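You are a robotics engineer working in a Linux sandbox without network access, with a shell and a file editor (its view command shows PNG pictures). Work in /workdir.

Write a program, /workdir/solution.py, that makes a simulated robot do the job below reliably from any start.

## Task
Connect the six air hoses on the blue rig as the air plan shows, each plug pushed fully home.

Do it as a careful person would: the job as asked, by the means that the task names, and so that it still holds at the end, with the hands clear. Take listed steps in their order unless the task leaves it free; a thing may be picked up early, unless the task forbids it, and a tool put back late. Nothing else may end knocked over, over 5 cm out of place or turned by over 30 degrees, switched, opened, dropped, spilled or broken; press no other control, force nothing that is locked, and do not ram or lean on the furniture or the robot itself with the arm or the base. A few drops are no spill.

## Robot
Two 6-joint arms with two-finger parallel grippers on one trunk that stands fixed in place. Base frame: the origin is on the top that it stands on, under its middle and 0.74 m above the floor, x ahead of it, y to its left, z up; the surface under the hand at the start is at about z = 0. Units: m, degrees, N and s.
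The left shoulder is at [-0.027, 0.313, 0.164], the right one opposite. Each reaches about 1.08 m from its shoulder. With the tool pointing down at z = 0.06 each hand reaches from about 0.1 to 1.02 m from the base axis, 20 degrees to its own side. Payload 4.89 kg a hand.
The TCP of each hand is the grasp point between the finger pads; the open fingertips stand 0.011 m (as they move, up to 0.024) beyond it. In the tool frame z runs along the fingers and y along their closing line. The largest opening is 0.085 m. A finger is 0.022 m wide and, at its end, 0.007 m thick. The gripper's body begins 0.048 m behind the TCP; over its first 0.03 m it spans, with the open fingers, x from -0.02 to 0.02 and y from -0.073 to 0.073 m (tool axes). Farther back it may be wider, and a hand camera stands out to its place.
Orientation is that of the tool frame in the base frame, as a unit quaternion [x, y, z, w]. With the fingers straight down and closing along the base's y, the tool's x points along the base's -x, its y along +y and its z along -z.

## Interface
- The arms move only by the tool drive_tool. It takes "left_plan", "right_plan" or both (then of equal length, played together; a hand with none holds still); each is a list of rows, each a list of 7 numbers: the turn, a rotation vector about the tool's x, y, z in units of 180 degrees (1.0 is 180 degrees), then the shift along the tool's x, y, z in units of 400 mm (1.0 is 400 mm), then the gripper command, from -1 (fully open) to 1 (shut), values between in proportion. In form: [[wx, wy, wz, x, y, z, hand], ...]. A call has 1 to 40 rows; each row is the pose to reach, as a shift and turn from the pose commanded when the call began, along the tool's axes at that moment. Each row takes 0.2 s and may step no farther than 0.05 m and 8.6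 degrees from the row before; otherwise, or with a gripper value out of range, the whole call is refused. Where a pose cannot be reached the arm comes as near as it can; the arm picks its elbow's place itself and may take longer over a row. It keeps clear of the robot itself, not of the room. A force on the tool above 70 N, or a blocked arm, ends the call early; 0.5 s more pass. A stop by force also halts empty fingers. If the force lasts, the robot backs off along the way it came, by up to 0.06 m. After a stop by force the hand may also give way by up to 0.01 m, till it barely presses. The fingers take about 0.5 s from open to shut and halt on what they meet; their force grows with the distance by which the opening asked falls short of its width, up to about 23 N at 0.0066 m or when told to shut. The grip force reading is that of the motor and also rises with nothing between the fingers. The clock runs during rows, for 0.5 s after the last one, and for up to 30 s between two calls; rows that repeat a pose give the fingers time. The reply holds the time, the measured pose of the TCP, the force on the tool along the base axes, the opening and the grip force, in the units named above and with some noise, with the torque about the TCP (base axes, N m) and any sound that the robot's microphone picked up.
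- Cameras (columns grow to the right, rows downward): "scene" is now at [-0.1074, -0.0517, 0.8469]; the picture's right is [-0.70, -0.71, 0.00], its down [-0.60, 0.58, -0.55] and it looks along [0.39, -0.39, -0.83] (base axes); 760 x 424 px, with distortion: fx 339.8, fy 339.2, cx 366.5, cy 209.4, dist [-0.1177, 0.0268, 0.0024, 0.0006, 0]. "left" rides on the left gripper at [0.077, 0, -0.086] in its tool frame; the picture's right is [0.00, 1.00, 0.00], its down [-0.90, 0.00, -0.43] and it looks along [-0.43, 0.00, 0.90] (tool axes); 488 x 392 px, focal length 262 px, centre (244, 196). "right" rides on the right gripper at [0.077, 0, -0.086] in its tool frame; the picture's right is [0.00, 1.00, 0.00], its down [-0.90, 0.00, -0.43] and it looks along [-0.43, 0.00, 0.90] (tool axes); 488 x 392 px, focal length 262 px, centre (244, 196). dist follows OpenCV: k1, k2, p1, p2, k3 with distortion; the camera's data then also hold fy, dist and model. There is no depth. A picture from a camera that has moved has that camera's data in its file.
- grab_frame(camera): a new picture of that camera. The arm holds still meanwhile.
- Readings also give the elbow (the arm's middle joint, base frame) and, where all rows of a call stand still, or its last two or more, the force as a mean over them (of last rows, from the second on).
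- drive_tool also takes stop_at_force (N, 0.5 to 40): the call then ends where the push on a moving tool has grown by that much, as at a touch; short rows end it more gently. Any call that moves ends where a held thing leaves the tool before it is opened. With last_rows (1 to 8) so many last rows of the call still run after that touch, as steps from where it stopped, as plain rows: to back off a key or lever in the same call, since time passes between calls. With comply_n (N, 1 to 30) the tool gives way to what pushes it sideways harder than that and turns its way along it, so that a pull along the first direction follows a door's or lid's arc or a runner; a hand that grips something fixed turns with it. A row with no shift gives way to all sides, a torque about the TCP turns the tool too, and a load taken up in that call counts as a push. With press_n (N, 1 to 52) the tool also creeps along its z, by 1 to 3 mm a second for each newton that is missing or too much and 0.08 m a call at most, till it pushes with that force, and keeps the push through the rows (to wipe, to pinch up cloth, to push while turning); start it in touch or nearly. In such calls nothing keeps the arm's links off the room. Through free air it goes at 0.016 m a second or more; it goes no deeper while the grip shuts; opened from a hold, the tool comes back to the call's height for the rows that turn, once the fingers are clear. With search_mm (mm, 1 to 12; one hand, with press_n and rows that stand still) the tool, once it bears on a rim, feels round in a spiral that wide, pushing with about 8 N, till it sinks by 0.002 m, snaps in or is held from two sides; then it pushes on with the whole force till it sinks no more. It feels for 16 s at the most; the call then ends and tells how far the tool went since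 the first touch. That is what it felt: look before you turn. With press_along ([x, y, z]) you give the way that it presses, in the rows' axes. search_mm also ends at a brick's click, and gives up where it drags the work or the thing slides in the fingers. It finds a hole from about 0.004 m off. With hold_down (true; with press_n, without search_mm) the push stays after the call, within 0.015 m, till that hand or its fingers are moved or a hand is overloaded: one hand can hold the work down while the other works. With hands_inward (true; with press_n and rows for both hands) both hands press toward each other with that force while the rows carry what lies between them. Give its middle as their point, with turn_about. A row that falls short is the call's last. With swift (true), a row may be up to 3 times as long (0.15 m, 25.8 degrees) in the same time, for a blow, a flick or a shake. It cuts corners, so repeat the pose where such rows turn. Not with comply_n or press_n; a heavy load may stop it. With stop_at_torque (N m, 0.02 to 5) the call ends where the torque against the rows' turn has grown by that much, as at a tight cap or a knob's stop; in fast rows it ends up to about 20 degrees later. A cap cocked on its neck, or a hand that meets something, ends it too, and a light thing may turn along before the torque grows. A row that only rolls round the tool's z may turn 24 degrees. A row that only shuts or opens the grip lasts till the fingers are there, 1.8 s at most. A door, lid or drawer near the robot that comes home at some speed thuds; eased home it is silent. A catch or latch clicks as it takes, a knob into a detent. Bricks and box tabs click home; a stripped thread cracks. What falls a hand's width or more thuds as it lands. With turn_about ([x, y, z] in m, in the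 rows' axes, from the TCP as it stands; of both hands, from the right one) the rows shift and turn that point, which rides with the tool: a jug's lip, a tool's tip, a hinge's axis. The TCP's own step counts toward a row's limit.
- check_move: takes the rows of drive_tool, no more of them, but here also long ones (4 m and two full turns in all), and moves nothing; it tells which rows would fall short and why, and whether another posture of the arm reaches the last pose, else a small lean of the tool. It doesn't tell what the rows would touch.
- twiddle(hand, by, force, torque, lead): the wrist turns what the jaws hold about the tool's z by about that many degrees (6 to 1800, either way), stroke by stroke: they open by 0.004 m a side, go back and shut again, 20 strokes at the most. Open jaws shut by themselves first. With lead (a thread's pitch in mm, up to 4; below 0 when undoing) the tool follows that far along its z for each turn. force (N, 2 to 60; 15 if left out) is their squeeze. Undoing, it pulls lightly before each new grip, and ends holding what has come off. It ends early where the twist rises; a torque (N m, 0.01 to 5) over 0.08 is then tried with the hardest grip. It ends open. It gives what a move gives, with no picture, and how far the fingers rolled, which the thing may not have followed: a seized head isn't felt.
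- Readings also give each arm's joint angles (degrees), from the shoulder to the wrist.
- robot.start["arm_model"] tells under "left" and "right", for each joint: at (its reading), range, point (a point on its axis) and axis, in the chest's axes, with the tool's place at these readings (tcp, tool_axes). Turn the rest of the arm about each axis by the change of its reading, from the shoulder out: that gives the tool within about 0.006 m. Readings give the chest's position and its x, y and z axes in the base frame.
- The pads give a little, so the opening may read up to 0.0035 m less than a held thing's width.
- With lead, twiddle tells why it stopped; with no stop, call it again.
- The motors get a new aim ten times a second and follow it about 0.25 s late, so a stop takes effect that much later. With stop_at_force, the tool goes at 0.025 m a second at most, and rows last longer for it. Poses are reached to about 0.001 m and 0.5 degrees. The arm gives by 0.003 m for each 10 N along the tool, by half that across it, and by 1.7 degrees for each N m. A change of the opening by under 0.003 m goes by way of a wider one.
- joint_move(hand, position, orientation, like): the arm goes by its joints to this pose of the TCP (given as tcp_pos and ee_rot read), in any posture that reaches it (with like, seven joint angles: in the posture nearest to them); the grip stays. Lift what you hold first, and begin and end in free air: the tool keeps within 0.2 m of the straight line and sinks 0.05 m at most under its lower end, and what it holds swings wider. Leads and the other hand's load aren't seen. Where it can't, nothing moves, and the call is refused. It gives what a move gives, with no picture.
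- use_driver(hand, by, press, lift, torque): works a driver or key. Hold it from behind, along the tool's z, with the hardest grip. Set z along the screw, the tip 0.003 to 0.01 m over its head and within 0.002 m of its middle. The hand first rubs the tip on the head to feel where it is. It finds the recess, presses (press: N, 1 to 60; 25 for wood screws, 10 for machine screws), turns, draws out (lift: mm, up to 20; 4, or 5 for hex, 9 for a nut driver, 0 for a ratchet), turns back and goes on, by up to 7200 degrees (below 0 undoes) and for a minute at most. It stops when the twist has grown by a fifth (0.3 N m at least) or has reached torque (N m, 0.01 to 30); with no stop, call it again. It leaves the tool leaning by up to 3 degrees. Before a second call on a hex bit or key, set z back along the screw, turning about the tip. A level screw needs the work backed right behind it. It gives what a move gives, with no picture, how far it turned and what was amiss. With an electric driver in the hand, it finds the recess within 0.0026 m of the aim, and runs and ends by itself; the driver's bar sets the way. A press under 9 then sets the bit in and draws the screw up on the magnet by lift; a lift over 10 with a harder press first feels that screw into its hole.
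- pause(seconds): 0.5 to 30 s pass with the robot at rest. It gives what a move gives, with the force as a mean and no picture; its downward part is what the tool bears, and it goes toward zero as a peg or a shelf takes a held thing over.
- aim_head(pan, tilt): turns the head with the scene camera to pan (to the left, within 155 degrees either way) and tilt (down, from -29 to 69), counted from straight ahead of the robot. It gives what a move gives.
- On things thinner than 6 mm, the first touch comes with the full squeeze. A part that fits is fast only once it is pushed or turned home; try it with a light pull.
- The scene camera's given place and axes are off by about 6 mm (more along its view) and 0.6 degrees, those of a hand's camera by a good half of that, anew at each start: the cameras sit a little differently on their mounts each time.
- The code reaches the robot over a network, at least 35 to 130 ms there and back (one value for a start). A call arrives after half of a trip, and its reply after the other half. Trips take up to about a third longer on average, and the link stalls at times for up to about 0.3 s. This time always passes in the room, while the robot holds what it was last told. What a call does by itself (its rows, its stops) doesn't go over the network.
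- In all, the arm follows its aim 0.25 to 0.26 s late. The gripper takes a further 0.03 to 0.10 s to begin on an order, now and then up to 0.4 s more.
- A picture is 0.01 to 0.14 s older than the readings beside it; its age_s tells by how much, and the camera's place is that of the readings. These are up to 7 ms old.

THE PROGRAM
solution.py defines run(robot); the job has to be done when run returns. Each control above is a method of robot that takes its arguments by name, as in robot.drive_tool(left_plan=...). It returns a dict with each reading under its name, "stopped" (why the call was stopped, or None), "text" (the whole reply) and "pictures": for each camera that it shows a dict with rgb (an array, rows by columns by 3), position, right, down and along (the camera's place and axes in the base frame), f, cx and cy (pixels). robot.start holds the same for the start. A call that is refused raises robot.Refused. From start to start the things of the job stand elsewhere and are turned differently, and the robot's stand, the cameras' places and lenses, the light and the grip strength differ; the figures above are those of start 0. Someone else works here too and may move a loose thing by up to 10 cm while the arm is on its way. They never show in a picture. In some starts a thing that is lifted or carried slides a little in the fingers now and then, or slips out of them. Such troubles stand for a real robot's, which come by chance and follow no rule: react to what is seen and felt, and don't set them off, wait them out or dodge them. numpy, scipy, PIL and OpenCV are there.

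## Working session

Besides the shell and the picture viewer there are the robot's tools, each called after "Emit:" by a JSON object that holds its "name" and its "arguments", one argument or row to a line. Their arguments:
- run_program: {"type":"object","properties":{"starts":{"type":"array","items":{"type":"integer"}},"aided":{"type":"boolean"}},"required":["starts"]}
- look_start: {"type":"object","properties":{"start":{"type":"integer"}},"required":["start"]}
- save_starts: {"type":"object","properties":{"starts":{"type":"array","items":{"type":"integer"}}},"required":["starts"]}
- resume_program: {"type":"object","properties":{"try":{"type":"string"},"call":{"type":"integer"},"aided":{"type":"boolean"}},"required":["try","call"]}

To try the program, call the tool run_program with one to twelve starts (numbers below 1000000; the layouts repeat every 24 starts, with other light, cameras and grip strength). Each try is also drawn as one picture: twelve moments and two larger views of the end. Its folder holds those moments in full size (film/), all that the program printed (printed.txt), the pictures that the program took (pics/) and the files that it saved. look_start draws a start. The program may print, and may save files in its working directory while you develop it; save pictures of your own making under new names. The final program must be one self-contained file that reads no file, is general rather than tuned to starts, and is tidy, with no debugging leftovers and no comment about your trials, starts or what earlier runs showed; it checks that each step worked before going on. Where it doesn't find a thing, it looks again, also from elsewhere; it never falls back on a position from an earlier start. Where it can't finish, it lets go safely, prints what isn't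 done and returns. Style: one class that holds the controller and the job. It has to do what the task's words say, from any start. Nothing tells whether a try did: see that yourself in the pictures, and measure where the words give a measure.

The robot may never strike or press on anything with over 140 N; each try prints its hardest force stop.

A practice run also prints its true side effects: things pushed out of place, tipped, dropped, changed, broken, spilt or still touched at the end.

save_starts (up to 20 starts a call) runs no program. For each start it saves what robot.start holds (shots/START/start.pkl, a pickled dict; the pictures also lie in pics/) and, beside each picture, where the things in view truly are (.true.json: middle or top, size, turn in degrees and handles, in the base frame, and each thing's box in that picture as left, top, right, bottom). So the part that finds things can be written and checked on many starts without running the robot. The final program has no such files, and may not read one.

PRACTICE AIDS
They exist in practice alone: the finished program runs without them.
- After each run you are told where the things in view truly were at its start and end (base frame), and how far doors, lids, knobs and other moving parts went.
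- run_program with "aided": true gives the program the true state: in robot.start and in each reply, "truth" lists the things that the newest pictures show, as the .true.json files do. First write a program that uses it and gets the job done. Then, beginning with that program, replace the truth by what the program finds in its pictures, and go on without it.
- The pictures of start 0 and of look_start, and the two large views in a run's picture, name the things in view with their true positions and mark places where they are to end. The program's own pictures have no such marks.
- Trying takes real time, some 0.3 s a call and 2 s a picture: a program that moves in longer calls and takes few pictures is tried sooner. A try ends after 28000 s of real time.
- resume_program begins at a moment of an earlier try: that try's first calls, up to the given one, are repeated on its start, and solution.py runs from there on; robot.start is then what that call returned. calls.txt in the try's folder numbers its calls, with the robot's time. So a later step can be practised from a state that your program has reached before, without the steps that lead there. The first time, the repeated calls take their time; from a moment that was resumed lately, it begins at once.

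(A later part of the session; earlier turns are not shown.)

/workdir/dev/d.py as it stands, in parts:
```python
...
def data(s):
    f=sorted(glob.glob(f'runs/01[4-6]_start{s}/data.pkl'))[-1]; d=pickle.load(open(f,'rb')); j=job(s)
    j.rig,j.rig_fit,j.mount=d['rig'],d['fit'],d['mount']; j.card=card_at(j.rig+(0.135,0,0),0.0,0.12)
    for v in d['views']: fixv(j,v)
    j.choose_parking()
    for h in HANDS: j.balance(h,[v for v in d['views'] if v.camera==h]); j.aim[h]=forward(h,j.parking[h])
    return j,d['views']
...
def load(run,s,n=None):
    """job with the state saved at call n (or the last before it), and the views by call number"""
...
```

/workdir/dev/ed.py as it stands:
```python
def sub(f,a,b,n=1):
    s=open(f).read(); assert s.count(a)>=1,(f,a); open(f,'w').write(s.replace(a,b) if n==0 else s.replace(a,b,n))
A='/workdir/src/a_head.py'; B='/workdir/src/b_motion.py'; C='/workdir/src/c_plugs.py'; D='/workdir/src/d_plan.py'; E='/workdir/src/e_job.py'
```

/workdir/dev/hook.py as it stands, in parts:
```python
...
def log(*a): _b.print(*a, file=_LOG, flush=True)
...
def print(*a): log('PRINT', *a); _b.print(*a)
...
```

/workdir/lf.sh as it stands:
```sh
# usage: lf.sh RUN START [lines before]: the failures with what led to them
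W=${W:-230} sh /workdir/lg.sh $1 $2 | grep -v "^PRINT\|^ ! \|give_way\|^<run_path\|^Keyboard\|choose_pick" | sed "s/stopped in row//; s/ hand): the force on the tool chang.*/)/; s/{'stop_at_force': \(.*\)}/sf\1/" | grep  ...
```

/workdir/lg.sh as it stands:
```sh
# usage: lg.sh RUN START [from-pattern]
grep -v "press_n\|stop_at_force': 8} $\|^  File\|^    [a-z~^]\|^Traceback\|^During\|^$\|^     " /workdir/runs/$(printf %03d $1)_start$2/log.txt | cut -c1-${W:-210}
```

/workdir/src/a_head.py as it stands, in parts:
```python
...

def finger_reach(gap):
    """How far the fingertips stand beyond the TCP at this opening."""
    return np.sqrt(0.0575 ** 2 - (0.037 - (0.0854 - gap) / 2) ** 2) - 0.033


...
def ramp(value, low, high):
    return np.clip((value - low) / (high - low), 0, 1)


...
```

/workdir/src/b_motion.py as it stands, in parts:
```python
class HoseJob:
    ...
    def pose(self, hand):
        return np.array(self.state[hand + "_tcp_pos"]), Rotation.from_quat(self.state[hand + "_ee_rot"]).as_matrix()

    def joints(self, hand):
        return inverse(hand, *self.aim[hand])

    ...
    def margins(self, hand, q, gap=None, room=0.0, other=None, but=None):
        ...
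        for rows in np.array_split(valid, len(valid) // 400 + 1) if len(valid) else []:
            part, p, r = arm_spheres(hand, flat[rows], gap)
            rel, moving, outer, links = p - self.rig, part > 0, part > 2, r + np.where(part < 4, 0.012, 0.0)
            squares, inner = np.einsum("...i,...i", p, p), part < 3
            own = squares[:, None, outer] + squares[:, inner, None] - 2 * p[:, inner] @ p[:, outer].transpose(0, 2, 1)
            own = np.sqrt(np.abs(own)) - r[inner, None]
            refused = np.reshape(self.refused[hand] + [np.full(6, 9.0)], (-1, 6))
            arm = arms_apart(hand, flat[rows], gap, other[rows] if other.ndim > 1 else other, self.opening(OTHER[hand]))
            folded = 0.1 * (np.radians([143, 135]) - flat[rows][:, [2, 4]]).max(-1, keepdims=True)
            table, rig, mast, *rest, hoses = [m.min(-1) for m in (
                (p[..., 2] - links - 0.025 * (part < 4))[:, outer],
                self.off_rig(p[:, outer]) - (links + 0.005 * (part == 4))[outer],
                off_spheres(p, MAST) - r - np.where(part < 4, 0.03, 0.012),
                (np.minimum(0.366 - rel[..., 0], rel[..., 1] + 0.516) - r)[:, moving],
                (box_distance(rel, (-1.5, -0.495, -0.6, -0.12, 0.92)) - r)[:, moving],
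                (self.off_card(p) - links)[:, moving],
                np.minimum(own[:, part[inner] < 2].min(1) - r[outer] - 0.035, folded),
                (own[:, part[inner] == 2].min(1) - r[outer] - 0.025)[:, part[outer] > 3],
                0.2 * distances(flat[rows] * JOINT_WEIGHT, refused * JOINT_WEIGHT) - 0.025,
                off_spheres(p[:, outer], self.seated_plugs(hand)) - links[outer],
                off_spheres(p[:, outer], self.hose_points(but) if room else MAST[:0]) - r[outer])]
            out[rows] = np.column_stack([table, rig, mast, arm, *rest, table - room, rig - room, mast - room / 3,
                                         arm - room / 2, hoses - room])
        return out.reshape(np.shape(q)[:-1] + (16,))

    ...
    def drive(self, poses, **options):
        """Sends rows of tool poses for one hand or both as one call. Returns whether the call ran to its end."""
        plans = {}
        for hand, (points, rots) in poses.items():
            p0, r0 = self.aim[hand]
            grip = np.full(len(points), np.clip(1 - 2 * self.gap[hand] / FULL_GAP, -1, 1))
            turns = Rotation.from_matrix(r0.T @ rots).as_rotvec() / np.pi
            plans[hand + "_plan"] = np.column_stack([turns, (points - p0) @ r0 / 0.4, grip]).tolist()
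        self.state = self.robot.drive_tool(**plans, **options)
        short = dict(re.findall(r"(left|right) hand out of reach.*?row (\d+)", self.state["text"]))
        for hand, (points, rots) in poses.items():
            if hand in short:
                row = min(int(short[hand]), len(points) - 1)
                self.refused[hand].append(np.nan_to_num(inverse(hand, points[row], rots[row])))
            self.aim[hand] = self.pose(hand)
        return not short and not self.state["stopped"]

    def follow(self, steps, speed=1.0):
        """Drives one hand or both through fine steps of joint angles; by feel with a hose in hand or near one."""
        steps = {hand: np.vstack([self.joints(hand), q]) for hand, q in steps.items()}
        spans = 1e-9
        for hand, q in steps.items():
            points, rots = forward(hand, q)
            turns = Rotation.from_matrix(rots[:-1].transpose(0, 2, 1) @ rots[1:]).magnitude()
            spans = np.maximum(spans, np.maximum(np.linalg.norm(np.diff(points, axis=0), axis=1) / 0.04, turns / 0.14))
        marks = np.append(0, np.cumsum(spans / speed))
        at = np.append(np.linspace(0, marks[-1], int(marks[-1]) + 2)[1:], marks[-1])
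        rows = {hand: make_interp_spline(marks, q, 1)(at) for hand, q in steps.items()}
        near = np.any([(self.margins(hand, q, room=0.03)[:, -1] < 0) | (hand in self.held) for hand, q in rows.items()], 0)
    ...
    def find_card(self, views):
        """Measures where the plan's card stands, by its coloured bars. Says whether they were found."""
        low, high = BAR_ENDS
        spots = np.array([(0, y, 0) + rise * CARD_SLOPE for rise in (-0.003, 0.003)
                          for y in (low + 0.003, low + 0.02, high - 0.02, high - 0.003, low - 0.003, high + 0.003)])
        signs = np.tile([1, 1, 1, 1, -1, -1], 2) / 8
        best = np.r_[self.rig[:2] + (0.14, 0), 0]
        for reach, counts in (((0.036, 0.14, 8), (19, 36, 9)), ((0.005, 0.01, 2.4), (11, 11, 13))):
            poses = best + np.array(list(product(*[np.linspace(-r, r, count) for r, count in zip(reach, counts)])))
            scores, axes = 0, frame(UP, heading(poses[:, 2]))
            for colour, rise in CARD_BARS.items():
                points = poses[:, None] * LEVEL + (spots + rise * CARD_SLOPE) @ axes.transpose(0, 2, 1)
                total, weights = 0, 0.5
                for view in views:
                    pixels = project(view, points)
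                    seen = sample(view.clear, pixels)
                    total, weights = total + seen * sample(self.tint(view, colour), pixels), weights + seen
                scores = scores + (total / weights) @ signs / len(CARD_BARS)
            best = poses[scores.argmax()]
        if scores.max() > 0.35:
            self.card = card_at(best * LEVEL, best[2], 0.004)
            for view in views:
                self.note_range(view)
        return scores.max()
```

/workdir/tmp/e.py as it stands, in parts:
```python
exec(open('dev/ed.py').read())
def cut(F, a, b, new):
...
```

```bash
cd /workdir; cat > tmp/e1.py <<'E'
exec(open('dev/ed.py').read())
sub(B,'''            folded = 0.1 * (np.radians([143, 135]) - flat[rows][:, [2, 4]]).max(-1, keepdims=True)
''','')
sub(B,'''np.minimum(own[:, part[inner] < 2].min(1) - r[outer] - 0.035, folded),''','''np.minimum(own[:, part[inner] < 2].min(1) - r[outer] - 0.035, posture_margin(flat[rows])[:, None]),''')
sub(A,'''def finger_reach(''','''def posture_margin(q):
    """How far the arm is from folding too tightly, and its wrist from passing over the shoulder."""
    _, lift, elbow, bend, swing, roll = np.degrees(q).T
    most = 137 + 7 * ramp(bend, 20, 80) + 12 * (((roll + 27) % 180 - 90) / 45) ** 2
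    reach = np.sin(np.radians([lift, lift + elbow, lift + elbow - bend + 90])).T @ (0.425, 0.392, 0.1)
    return np.min([0.002 * np.maximum(143 - elbow, 135 - swing), 0.002 * (most - swing), 0.5 * (reach - 0.06)], 0)


def finger_reach(''')
sub(B,'''            self.aim[hand] = self.pose(hand)
        return not short and not self.state["stopped"]
''','''            self.aim[hand] = self.pose(hand)
        whole = not short and not self.state["stopped"]
        for hand in poses:
            self.keep_posture(hand)
        return whole

    def keep_posture(self, hand):
        """Brings an arm back to the elbow-up posture if it has swung into another."""
        q = np.degrees(self.joints(hand))
        if np.abs(np.delete(self.state[hand + "_joint angles"], 2) - q)[:3].max() > 15:
            self.state = self.robot.joint_move(hand=hand, position=self.state[hand + "_tcp_pos"],
                                               orientation=self.state[hand + "_ee_rot"], like=np.insert(q, 2, 0).tolist())
            self.aim[hand] = self.pose(hand)
''')
sub(B,'''        return scores.max()
''','')
sub(B,''' bars. Says whether they were found."""''',''' bars."""''')
E
python3 tmp/e1.py; W=200 sh lf.sh 39 4 9 | cut -c1-200 | head -70
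```

```text
   #156 right rows 3 t 625 F [-0.6, -0.4, 4.7] gap 0.014 sf15 
PRESS h 17.2 F0 [-0.6, -0.4, 4.7] -> went 19.5 F [-2.3, 0.8, 14.9] True False
  push_home #157 4 True (0 s)
== inspect #160
CHECK [] views [162, 164, 166, 168] ['orange 0.002/0.015', 'yellow 0.012/0.023']
== red #168 t 652
  find_plugs #172 red: [0.2008 0.2435 0.007 ] [-0.98 -0.2  -0.  ] 0.99 | [0.1917 0.2889 0.007 ] [-0.98 -0.2   0.  ] 0.99 (1 s)
  sight_lying #172 under [] truth [] (10 s)
   #177 right rows 2 t 686 F [0.61, 0.78, 4.04] gap 0.0081  
 !!  the red hose was missed
--
  sight_plug #195 [193, 195] truth [] (4 s)
  offer inward z -0.82 error [-0.017 -0.039  0.042] angle 21 2
  take #200 l stem lean0 f+1 c0.01 from92 gap 0.006 (0 s)
== red #200 t 778
  carry #202 c0.79 (0 of 14)  r [0.236 0.278 0.311] [-0.    0.01 -1.  ] l [0.246 0.248 0.608] [ 0.54 -0.3   0.79] twist -72 (1 s)
  give_up #205 right (0 s)
== red #205 t 812
   #206 right rows 19 t 814 F [0.2, -1.3, -0.3] gap 0.024  [' 8 (left hand): the held thing left the tool; ']
  give_up #212 left (0 s)
 !!  the red hose slipped from the left hand
== red #212 t 857
  find_plugs #218 red:  (0 s)
  find_plugs #218 red:  (1 s)
  find_plugs #243 red:  (2 s)
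  find_plugs #243 red:  (2 s)
  find_plugs #243 green: [0.2408 0.3407 0.007 ] [-0.89 -0.46  0.  ] 0.95 | [0.2193 0.3817 0.007 ] [-0.89 -0.46  0.  ] 0.94 (2 s)
  find_plugs #243 blue: [ 0.0585 -0.1611  0.007 ] [-0.99 -0.13 -0.  ] 0.94 | [ 0.0657 -0.2064  0.007 ] [-0.99 -0.16 -0.  ] 0.93 (2 s)
  find_plugs #243 black: [0.1065 0.1635 0.007 ] [-0.94 -0.35 -0.  ] 0.82 | [0.0962 0.1903 0.0052] [-0.88 -0.47 -0.07] 0.75 (2 s)
 !!  the red hose was not found
== red #243 t 913
   #255 left rows 10 t 953 F [0.6, 0.4, -1.4] gap 0.0854  ['thud, thud, thud']
  find_plugs #268 red:  (3 s)
  find_plugs #268 red:  (2 s)
  find_plugs #268 green: [0.2405 0.3409 0.007 ] [-0.89 -0.45  0.  ] 0.89 | [0.2193 0.3817 0.007 ] [-0.89 -0.45  0.  ] 0.88 (1 s)
  find_plugs #268 blue: [ 0.0657 -0.2061  0.007 ] [-0.99 -0.15 -0.  ] 0.95 | [ 0.0585 -0.1611  0.007 ] [-0.99 -0.13 -0.  ] 0.95 (2 s)
  find_plugs #268 black: [0.1062 0.1627 0.007 ] [-0.93 -0.38 -0.  ] 0.80 | [0.0966 0.1899 0.0033] [-0.86 -0.49 -0.16] 0.66 (2 s)
 !!  the red hose was not found
--
== blue #434 t 1700
  carry #436 c3.12 (0 of 16)  r [0.308 0.208 0.617] [-0.13  0.99  0.04] twist 0 (2 s)
   #439 left rows 13 t 1766 F [-0.1, 0.2, -0.3] gap 0.0259  [' 8 (right hand): the held thing left the tool;', 'thud, thud']
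  find_plugs #442 blue: [0.3681 0.087  0.3779] [ 0.3   0.35 -0.89] 0.54 | [0.3458 0.1327 0.4092] [ 0.4  -0.03 -0.91] 0.51 | [0.3527 0.1217 0.3979] [ 0.33  0.28 -0.9 ] 0.49 (1 s)
  find_plugs #444 blue: [0.3672 0.085  0.3811] [ 0.38  0.07 -0.92] 0.35 | [0.3605 0.0996 0.3896] [ 0.38  0.06 -0.92] 0.34 | [0.3563 0.1086 0.3949] [ 0.38  0.06 -0.92] 0.34 | [0.3448 0.1349 0.4099] [ 0
  sight_plug #444 None truth [[0.369, 0.299, 0.007, -84.0, 90], [0.383, 0.234, 0.007, -95.0, 90]] (5 s)
  find_plugs #450 blue:  (9 s)
  search_held #450 False (13 s)
  give_up #453 right (0 s)
 !!  the blue hose slipped from the right hand
--
   #494 left rows 35 t 1992 F [-0.3, -0.1, -0.2] gap 0.0263  [' 24 (right hand): the held thing left the tool']
  find_plugs #498 blue:  (1 s)
  sight_plug #498 None truth [[0.039, 0.223, 0.241, -90.0, 55], [0.054, 0.195, 0.271, -103.0, 44]] (5 s)
  find_plugs #504 blue: [0.1768 0.1681 0.4961] [ 0.67 -0.24 -0.7 ] 0.38 | [0.1443 0.2002 0.4741] [ 0.13  0.26 -0.96] 0.37 | [0.1304 0.2191 0.4557] [ 0.35  0.11 -0.93] 0.34 (7 s)
  search_held #504 True (8 s)
  find_plugs #508 blue:  (2 s)
  find_plugs #510 blue:  (1 s)
  sight_plug #510 None truth [[0.24, 0.106, 0.521, -74.0, 83], [0.251, 0.092, 0.516, 103.0, 112]] (3 s)
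  give_up #513 right (0 s)
 !!  the blue hose slipped from the right hand
== blue #513 t 2055
   #514 right rows 23 t 2060 F [-0.5, -0.4, -0.4] gap 0.024  ['thud, thud']
  find_plugs #520 blue:  (0 s)
  find_plugs #520 blue:  (2 s)
  find_plugs #545 blue: [ 0.4134 -0.3424  0.007 ] [-0.4   0.92 -0.  ] 0.90 | [ 0.4447 -0.3841  0.0068] [ 0.38  0.92 -0.06] 0.70 (2 s)
  find_plugs #545 black: [0.1069 0.1625 0.007 ] [-0.93 -0.37 -0.  ] 0.78 | [0.0957 0.1902 0.0049] [-0.88 -0.48 -0.06] 0.74 (3 s)
  find_plugs #549 blue: [ 0.4141 -0.342   0.007 ] [-0.37  0.93 -0.  ] 0.90 | [ 0.4454 -0.3849  0.0059] [ 0.44  0.88 -0.17] 0.69 (1 s)
  sight_lying #549 under [] truth [[0.413, -0.343, 0.007, -156.0, 90], [0.445, -0.385, 0.007, 155.0, 82]] (25 s)
 !!  no way to take the blue hose
== blue #549 t 2146
```

```bash
cd /workdir; cat > tmp/t10.py <<'E'
import glob,re,sys
for f in sorted(glob.glob('runs/03[459]_start*/log.txt')):
    L=open(f).read().split('\n'); last={}; t0={}
    ntake=sum(l.startswith('  take #') for l in L); out=[]
    T=0
    for i,l in enumerate(L):
        m=re.match(r'== \w+ #\d+ t (\d+)',l)
        if m: T=int(m[1])
        m=re.match(r'  take #(\d+) (\w) (\w+) lean(\S+) f(\S+)',l)
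        if m: last[m[2]]=(m[3],m[4],int(m[1]),T)
        m=re.match(r'   #(\d+) (\w+) rows (\d+) t (\d+).*\((\w)\w+ hand\): the held thing left',l)
        if m:
            nxt=[x[4:].strip() for x in L[i:i+70] if x.startswith(' !!')][:3]
            h=last.get(m[5],('?','?',0,0)); out.append('   #%s %s %s/%s +%d calls %s thud=%d | %s'%(m[1],'own' if m[2][0]==m[5] else 'OTHER',h[0],h[1],int(m[1])-h[2],m[5],'thud' in l,' / '.join(re.sub('the | hose| from the| hand','',x) for x in nxt)))
    print(f[5:-8],'takes',ntake); print('\n'.join(out)[:900]) if out else 0
E
python3 tmp/t10.py | cut -c1-150
```

```text
034_start0 takes 13
034_start12 takes 8
   #228 own stem/20 +3 calls l thud=0 | red slipped left / red was not found / red was not found
034_start13 takes 1
034_start14 takes 15
034_start2 takes 11
   #272 OTHER sleeve/48 +14 calls r thud=0 | green slipped right / offered green plug was not seen / offered green plug was not seen
034_start21 takes 13
   #253 OTHER stem/-0 +2 calls r thud=0 | green slipped right / offered green plug was not seen / no way to take offered green plug
034_start6 takes 7
   #62 OTHER sleeve/25 +14 calls r thud=0 | orange slipped right / yellow was missed
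034_start8 takes 12
   #289 OTHER stem/-0 +20 calls r thud=0 | green slipped right / green was missed / green slipped right
   #339 OTHER stem/20 +35 calls r thud=0 | green slipped right
035_start12 takes 16
   #217 own sleeve/20 +53 calls r thud=0 | no way to take offered red plug / no way to take offered red plug / no way to take offered red plug
   #290 own stem/20 +98 calls l thud=0 | red slipped left
   #305 own stem/20 +113 calls l thud=0 | green is not where it was
   #566 OTHER hose/25 +12 calls r thud=0 | blue slipped right / black was missed
035_start13 takes 18
035_start14 takes 12
035_start17 takes 22
035_start2 takes 23
035_start21 takes 25
   #570 own sleeve/40 +24 calls r thud=0 | black slipped right / black was missed / black plug did not go in
035_start3 takes 19
035_start4 takes 7
035_start6 takes 19
   #384 OTHER stem/-25 +89 calls r thud=1 | blue slipped right / black was missed
035_start7 takes 13
035_start8 takes 9
035_start9 takes 16
039_start1 takes 23
   #621 OTHER stem/-0 +12 calls r thud=0 | black slipped right / black plug did not go in
039_start2 takes 23
   #220 own stem/-25 +14 calls l thud=0 | red slipped left / red was missed / hose was held up on way
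   #379 own stem/-25 +18 calls l thud=0 | green slipped left / green plug did not go in / green is no longer there
039_start4 takes 17
   #206 OTHER stem/0 +6 calls l thud=0 | red slipped left / red was not found / red was not found
   #439 OTHER sleeve/48 +5 calls r thud=1 | blue slipped right / blue slipped right / no way to take blue
   #494 OTHER stem/0 +11 calls r thud=0 | blue slipped right / no way to take blue / no way to take blue
039_start9 takes 4
   #144 own sleeve/40 +27 calls r thud=1 | yellow slipped right
```

```bash
cd /workdir; W=170 sh lg.sh 39 4 | awk '/^== red #177/{f=1} /^== red #212/{f=0} f' | grep -v "^PRINT" | head -30; W=170 sh lg.sh 39 4 | awk '/^== blue #453/{f=1} /#498/{f=0} f' | grep -v "^PRINT" | head -30; cat > tmp/t9.py <<'E'
exec(open('dev/d.py').read())
d=pickle.load(open('runs/039_start4/data.pkl','rb'))
for v in d['views']:
    c='red' if 190<v.n<275 else 'blue' if 480<v.n<520 else None
    t=[x['centre'] for x in v.truth or [] if c and x['name'].startswith(c)]
    if t: print(v.n,v.camera,v.pos.round(2),t)
E
python3 tmp/t9.py
```

```text
== blue #453 t 1827
  find_plugs #460 blue: [0.3693 0.2993 0.0054] [ 0.99  0.15 -0.06] 0.92 | [0.3838 0.2344 0.0051] [ 1.   -0.06 -0.06] 0.91 (1 s)
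  choose_pick #460 blue l sleeve lean10 f-1 c1.49 UNREADY from189 fitter left (11 s)
  find_plugs #466 blue: [0.3697 0.2986 0.007 ] [ 0.99  0.11 -0.  ] 0.99 | [0.3838 0.2337 0.007 ] [ 1.   -0.09 -0.  ] 0.93 (1 s)
  sight_lying #466 under [] truth [[0.369, 0.299, 0.007, -84.0, 90], [0.383, 0.234, 0.007, -95.0, 90]] (16 s)
  choose_pick #466 blue l sleeve lean10 f-1 c1.55 UNREADY from175 fitter left (0 s)
  take #471 l sleeve lean10 f-1 c1.55 UNREADY from175 gap 0.0141 (0 s)
== blue #471 t 1877
  carry #473 c0.75 (0 of 16)  l [0.258 0.256 0.532] [-1.    0.03 -0.03] twist 0 (0 s)
  find_plugs #478 blue: [0.3184 0.2172 0.3355] [-0.71 -0.   -0.7 ] 0.96 | [0.3149 0.1918 0.3362] [-0.71 -0.   -0.7 ] 0.51 | [0.3417 0.2179 0.3125] [-0.61 -0.02 -0.79] 0.4
  sight_plug #478 [475, 478] truth [[0.318, 0.217, 0.336, 130.0, 45], [0.258, 0.256, 0.532, 86.0, 91]] (2 s)
  offer inward z -0.81 error [-0.021 -0.055  0.017] angle 20 2
  take #483 r stem lean0 f+1 c0.04 from235 gap 0.0059 (0 s)
== blue #483 t 1925
  carry #484 c0.66 (0 of 16)  l [0.272 0.214 0.196] [ 0.01  0.64 -0.77] r [0.328 0.219 0.461] [ 0.82 -0.23  0.52] twist 21 (2 s)
  give_up #487 left (0 s)
== blue #487 t 1951
  carry #489 c1.31 (0 of 16)  r [0.277 0.234 0.51 ] [ 0.67 -0.56  0.48] twist 0 (0 s)
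  find_plugs #493 blue:  (1 s)
   #494 left rows 35 t 1992 F [-0.3, -0.1, -0.2] gap 0.0263  ['stopped in row 24 (right hand): the held thing left the tool']
  give_way #494 left side [0. 0. 0.] tool [0. 0. 0.] (0 s)
193 left [0.12 0.23 0.49] [[0.32, 0.247, 0.535]]
195 left [0.27 0.52 0.45] [[0.32, 0.247, 0.535]]
197 left [0.26 0.44 0.35] [[0.32, 0.247, 0.535]]
214 left [0.22 0.27 0.39] [[0.296, -0.327, 0.736]]
216 left [0.   0.21 0.32] [[0.296, -0.327, 0.736]]
218 left [0.42 0.36 0.32] [[0.296, -0.327, 0.736]]
220 left [0.3  0.37 0.38] [[0.296, -0.327, 0.736]]
222 left [-0.01  0.19  0.38] [[0.296, -0.327, 0.736]]
224 left [-0.13  0.32  0.36] [[0.296, -0.327, 0.736]]
226 left [0.26 0.29 0.36] [[0.296, -0.327, 0.736]]
228 left [-0.02  0.25  0.35] [[0.296, -0.327, 0.736]]
231 right [ 0.3  -0.39  0.39] [[0.322, -0.387, 0.348]]
233 right [ 0.07 -0.1   0.37] [[0.087, -0.102, 0.321]]
235 right [ 0.15 -0.3   0.39] [[0.151, -0.312, 0.338]]
237 right [ 0.31 -0.29  0.4 ] [[0.334, -0.285, 0.352]]
239 right [ 0.15 -0.3   0.39] [[0.147, -0.312, 0.34]]
241 right [0.23 0.   0.42] [[0.245, -0.019, 0.381]]
243 right [ 0.44 -0.01  0.38] [[0.432, -0.026, 0.336]]
245 right [ 0.29 -0.37  0.4 ] [[0.306, -0.379, 0.35]]
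247 right [ 0.07 -0.11  0.37] [[0.084, -0.108, 0.321]]
249 right [ 0.19 -0.38  0.39] [[0.183, -0.371, 0.338]]
251 right [ 0.29 -0.29  0.4 ] [[0.313, -0.303, 0.351]]
253 right [ 0.18 -0.38  0.39] [[0.177, -0.372, 0.337]]
256 left [0.3  0.37 0.38] [[0.334, -0.291, 0.012]]
258 left [-0.02  0.19  0.38] [[0.334, -0.291, 0.012]]
260 left [-0.14  0.33  0.35] [[0.334, -0.291, 0.012]]
262 left [0.2  0.26 0.35] [[0.334, -0.291, 0.012]]
264 left [-0.01  0.25  0.35] [[0.334, -0.291, 0.012]]
266 left [0.25 0.02 0.41] [[0.334, -0.291, 0.012]]
268 left [ 0.35 -0.16  0.36] [[0.334, -0.291, 0.012]]
270 left [0.29 0.35 0.38] [[0.334, -0.291, 0.012]]
272 left [-0.01  0.19  0.37] [[0.334, -0.291, 0.012]]
274 left [-0.14  0.33  0.35] [[0.334, -0.291, 0.012]]
491 left [0.45 0.34 0.27] [[0.393, 0.265, 0.532], [0.289, 0.242, 0.517], [0.376, 0.243, 0.43]]
493 left [0.38 0.21 0.42] [[0.393, 0.265, 0.533], [0.289, 0.242, 0.517], [0.377, 0.244, 0.43]]
498 left [0.09 0.15 0.42] [[0.052, 0.245, 0.346], [0.039, 0.223, 0.241], [0.054, 0.195, 0.271]]
500 left [0.08 0.3  0.62] [[0.187, 0.287, 0.607], [0.21, 0.346, 0.527], [0.161, 0.322, 0.523]]
502 left [ 0.32 -0.01  0.67] [[0.227, 0.037, 0.613], [0.203, 0.134, 0.534], [0.266, -0.005, 0.519]]
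504 left [0.48 0.24 0.61] [[0.448, 0.148, 0.548], [0.461, 0.155, 0.445], [0.456, 0.19, 0.466]]
506 left [0.29 0.22 0.64] [[0.226, 0.143, 0.616], [0.237, 0.13, 0.518], [0.256, 0.17, 0.538]]
508 left [0.25 0.03 0.61] [[0.226, 0.031, 0.46], [0.24, 0.106, 0.521], [0.251, 0.092, 0.516]]
510 left [0.16 0.14 0.69] [[0.226, 0.031, 0.46], [0.24, 0.106, 0.521], [0.251, 0.092, 0.516]]
516 left [0.38 0.13 0.37] [[0.382, -0.439, 0.006], [0.413, -0.343, 0.007], [0.445, -0.385, 0.007]]
518 left [0.07 0.14 0.32] [[0.382, -0.439, 0.006], [0.413, -0.343, 0.007], [0.445, -0.385, 0.007]]
```

```bash
cd /workdir; cat > tmp/t11.py <<'E'
import glob,re,sys,collections
C=collections.Counter()
for f in sorted(glob.glob('runs/0*_start*/log.txt')):
    if int(f[5:8]) not in map(int,sys.argv[1:]): continue
    S=re.split(r'\n== ',open(f).read())[1:]; seq=[]; col=None
    for s in S:
        if s.startswith('inspect'): continue
        c=s.split()[0]; fail=re.search(r'\n !!  (.*)',s); tk=re.search(r'\n  take #\d+ (\w) (\w+) lean(\S+) f(\S+) c\S+( UNREADY)?',s)
        if 'choose_pick' in s or 'find_plugs' in s and 'carry' not in s and 'sight_plug' not in s: k='pick'
        elif 'push_home' in s or 'PECK' in s: k='fit'
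        elif 'sight_plug' in s or tk: k='pass'
        elif re.search(r'carry.*\n(.*\n){0,3}  give_up',s) and not fail: k='RELEASE'
        else: k='move'
        if tk: k+=':'+tk[1]+'-'+tk[2]+('!' if tk[5] and tk[2]=='sleeve' else '')
        if fail: k+='<'+re.sub(r'\b(the|hose|plug|was|on|to|from|hand|%s)\b ?'%c,'',fail[1]).strip()+'>'
        if c!=col: seq.append('\n  '+c[:3]); col=c
        seq.append(k); C[re.sub(r':\w-',':',k)]+=1
    txt=' '.join(seq)
    if '-v' in sys.argv[0:1] or True: open('tmp/seq.txt','a').write(f[5:-8]+txt+'\n')
for k,v in sorted(C.items()): print(v,k)
E
rm -f tmp/seq.txt; python3 tmp/t11.py 35 39; grep RELEASE tmp/seq.txt | cut -c1-200
```

```text
20 RELEASE
129 fit
23 fit<did not go in>
1 fit<slipped right>
11 move<held up way>
3 move<missed>
1 move<no free way for right arm>
1 move<right caught and has let go>
5 move<slipped left>
2 move<slipped right>
107 pass:sleeve
72 pass:stem
4 pass<is no longer there>
10 pass<missed>
1 pass<no free way for left arm>
6 pass<no place look>
10 pass<no way take offered>
23 pass<offered not seen>
4 pass<slipped right>
5 pick:hose
58 pick:sleeve
3 pick:sleeve!
21 pick:stem
3 pick<free not found>
2 pick<free not where it expected>
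2 pick<is not where it>
10 pick<missed>
9 pick<no place look>
3 pick<no way take>
3 pick<not found>
  yel pick:r-hose pass:l-stem RELEASE pass:r-sleeve fit pass:r-sleeve fit 
  yel pick:r-sleeve pass:l-stem fit<did not go in> RELEASE pass:r-sleeve fit pass:r-sleeve fit 
  yel pick:r-sleeve pass:l-stem fit<did not go in> RELEASE pass:r-sleeve fit pass:r-sleeve fit 
  bla pick:r-sleeve pass:l-stem fit<did not go in> RELEASE pass:r-sleeve fit pass:r-sleeve fit<did not go in> pass:l-stem pass:r-sleeve fit
  gre pick:r-sleeve pass:l-stem fit<did not go in> RELEASE pass:r-sleeve fit pass<missed> pass:r-sleeve fit 
  bla pick:r-sleeve pass:l-stem fit<did not go in> RELEASE pass<is no longer there> pass:r-sleeve fit<did not go in> move<held up way> pass:r-sleeve fit<did not go in> pick<missed> pick:r-hose pass:l-
  bla pick:r-stem pass:l-sleeve fit<did not go in> RELEASE pass<missed> pass:l-sleeve pass:r-stem fit<did not go in> RELEASE pass<offered not seen> pass<offered not seen> pick:r-sleeve pass:l-stem fit
  ora pick:r-sleeve pass:l-stem move<held up way> RELEASE pass:r-sleeve fit pass:r-sleeve fit 
  yel pick:r-sleeve pass<no way take offered> pass:l-stem fit<did not go in> RELEASE pass<is no longer there> pass:r-sleeve fit pass:r-sleeve fit 
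  gre pick<missed> pick:l-sleeve pass:r-stem fit<did not go in> RELEASE pass:l-sleeve fit<did not go in> move<held up way>
  yel pick:r-sleeve pass:l-stem fit<did not go in> RELEASE pass<missed> pass<no way take offered> pass<no way take offered> pass<no way take offered> 
  blu pick:r-hose pass:l-sleeve RELEASE pass:r-stem fit pass:l-sleeve fit 
  yel pick:r-sleeve pass:l-stem fit<did not go in> RELEASE pass:r-sleeve fit pass:r-sleeve fit 
  bla pick:l-sleeve! pass:r-stem RELEASE pass<slipped right> pick:r-stem pass:l-sleeve fit<did not go in>
  ora pick:r-sleeve pass:l-stem move<held up way> RELEASE pass:r-sleeve fit pass:r-sleeve fit 
  gre pick:l-stem pass:r-sleeve move<slipped left> pass:l-stem RELEASE pass:r-sleeve fit<did not go in> RELEASE pass<is no longer there> pass:r-sleeve fit pass:r-sleeve fit 
  red pick<missed> pick:r-sleeve! pass:l-stem RELEASE move<slipped left> pick<not found> pick<not found> pick:r-sleeve pass:l-stem fit pass:r-sleeve fit 
  blu pick:r-sleeve pass<slipped right> pick:l-sleeve! pass:r-stem RELEASE pass<slipped right> pick<no way take> pick<no way take> pick<no way take>
```

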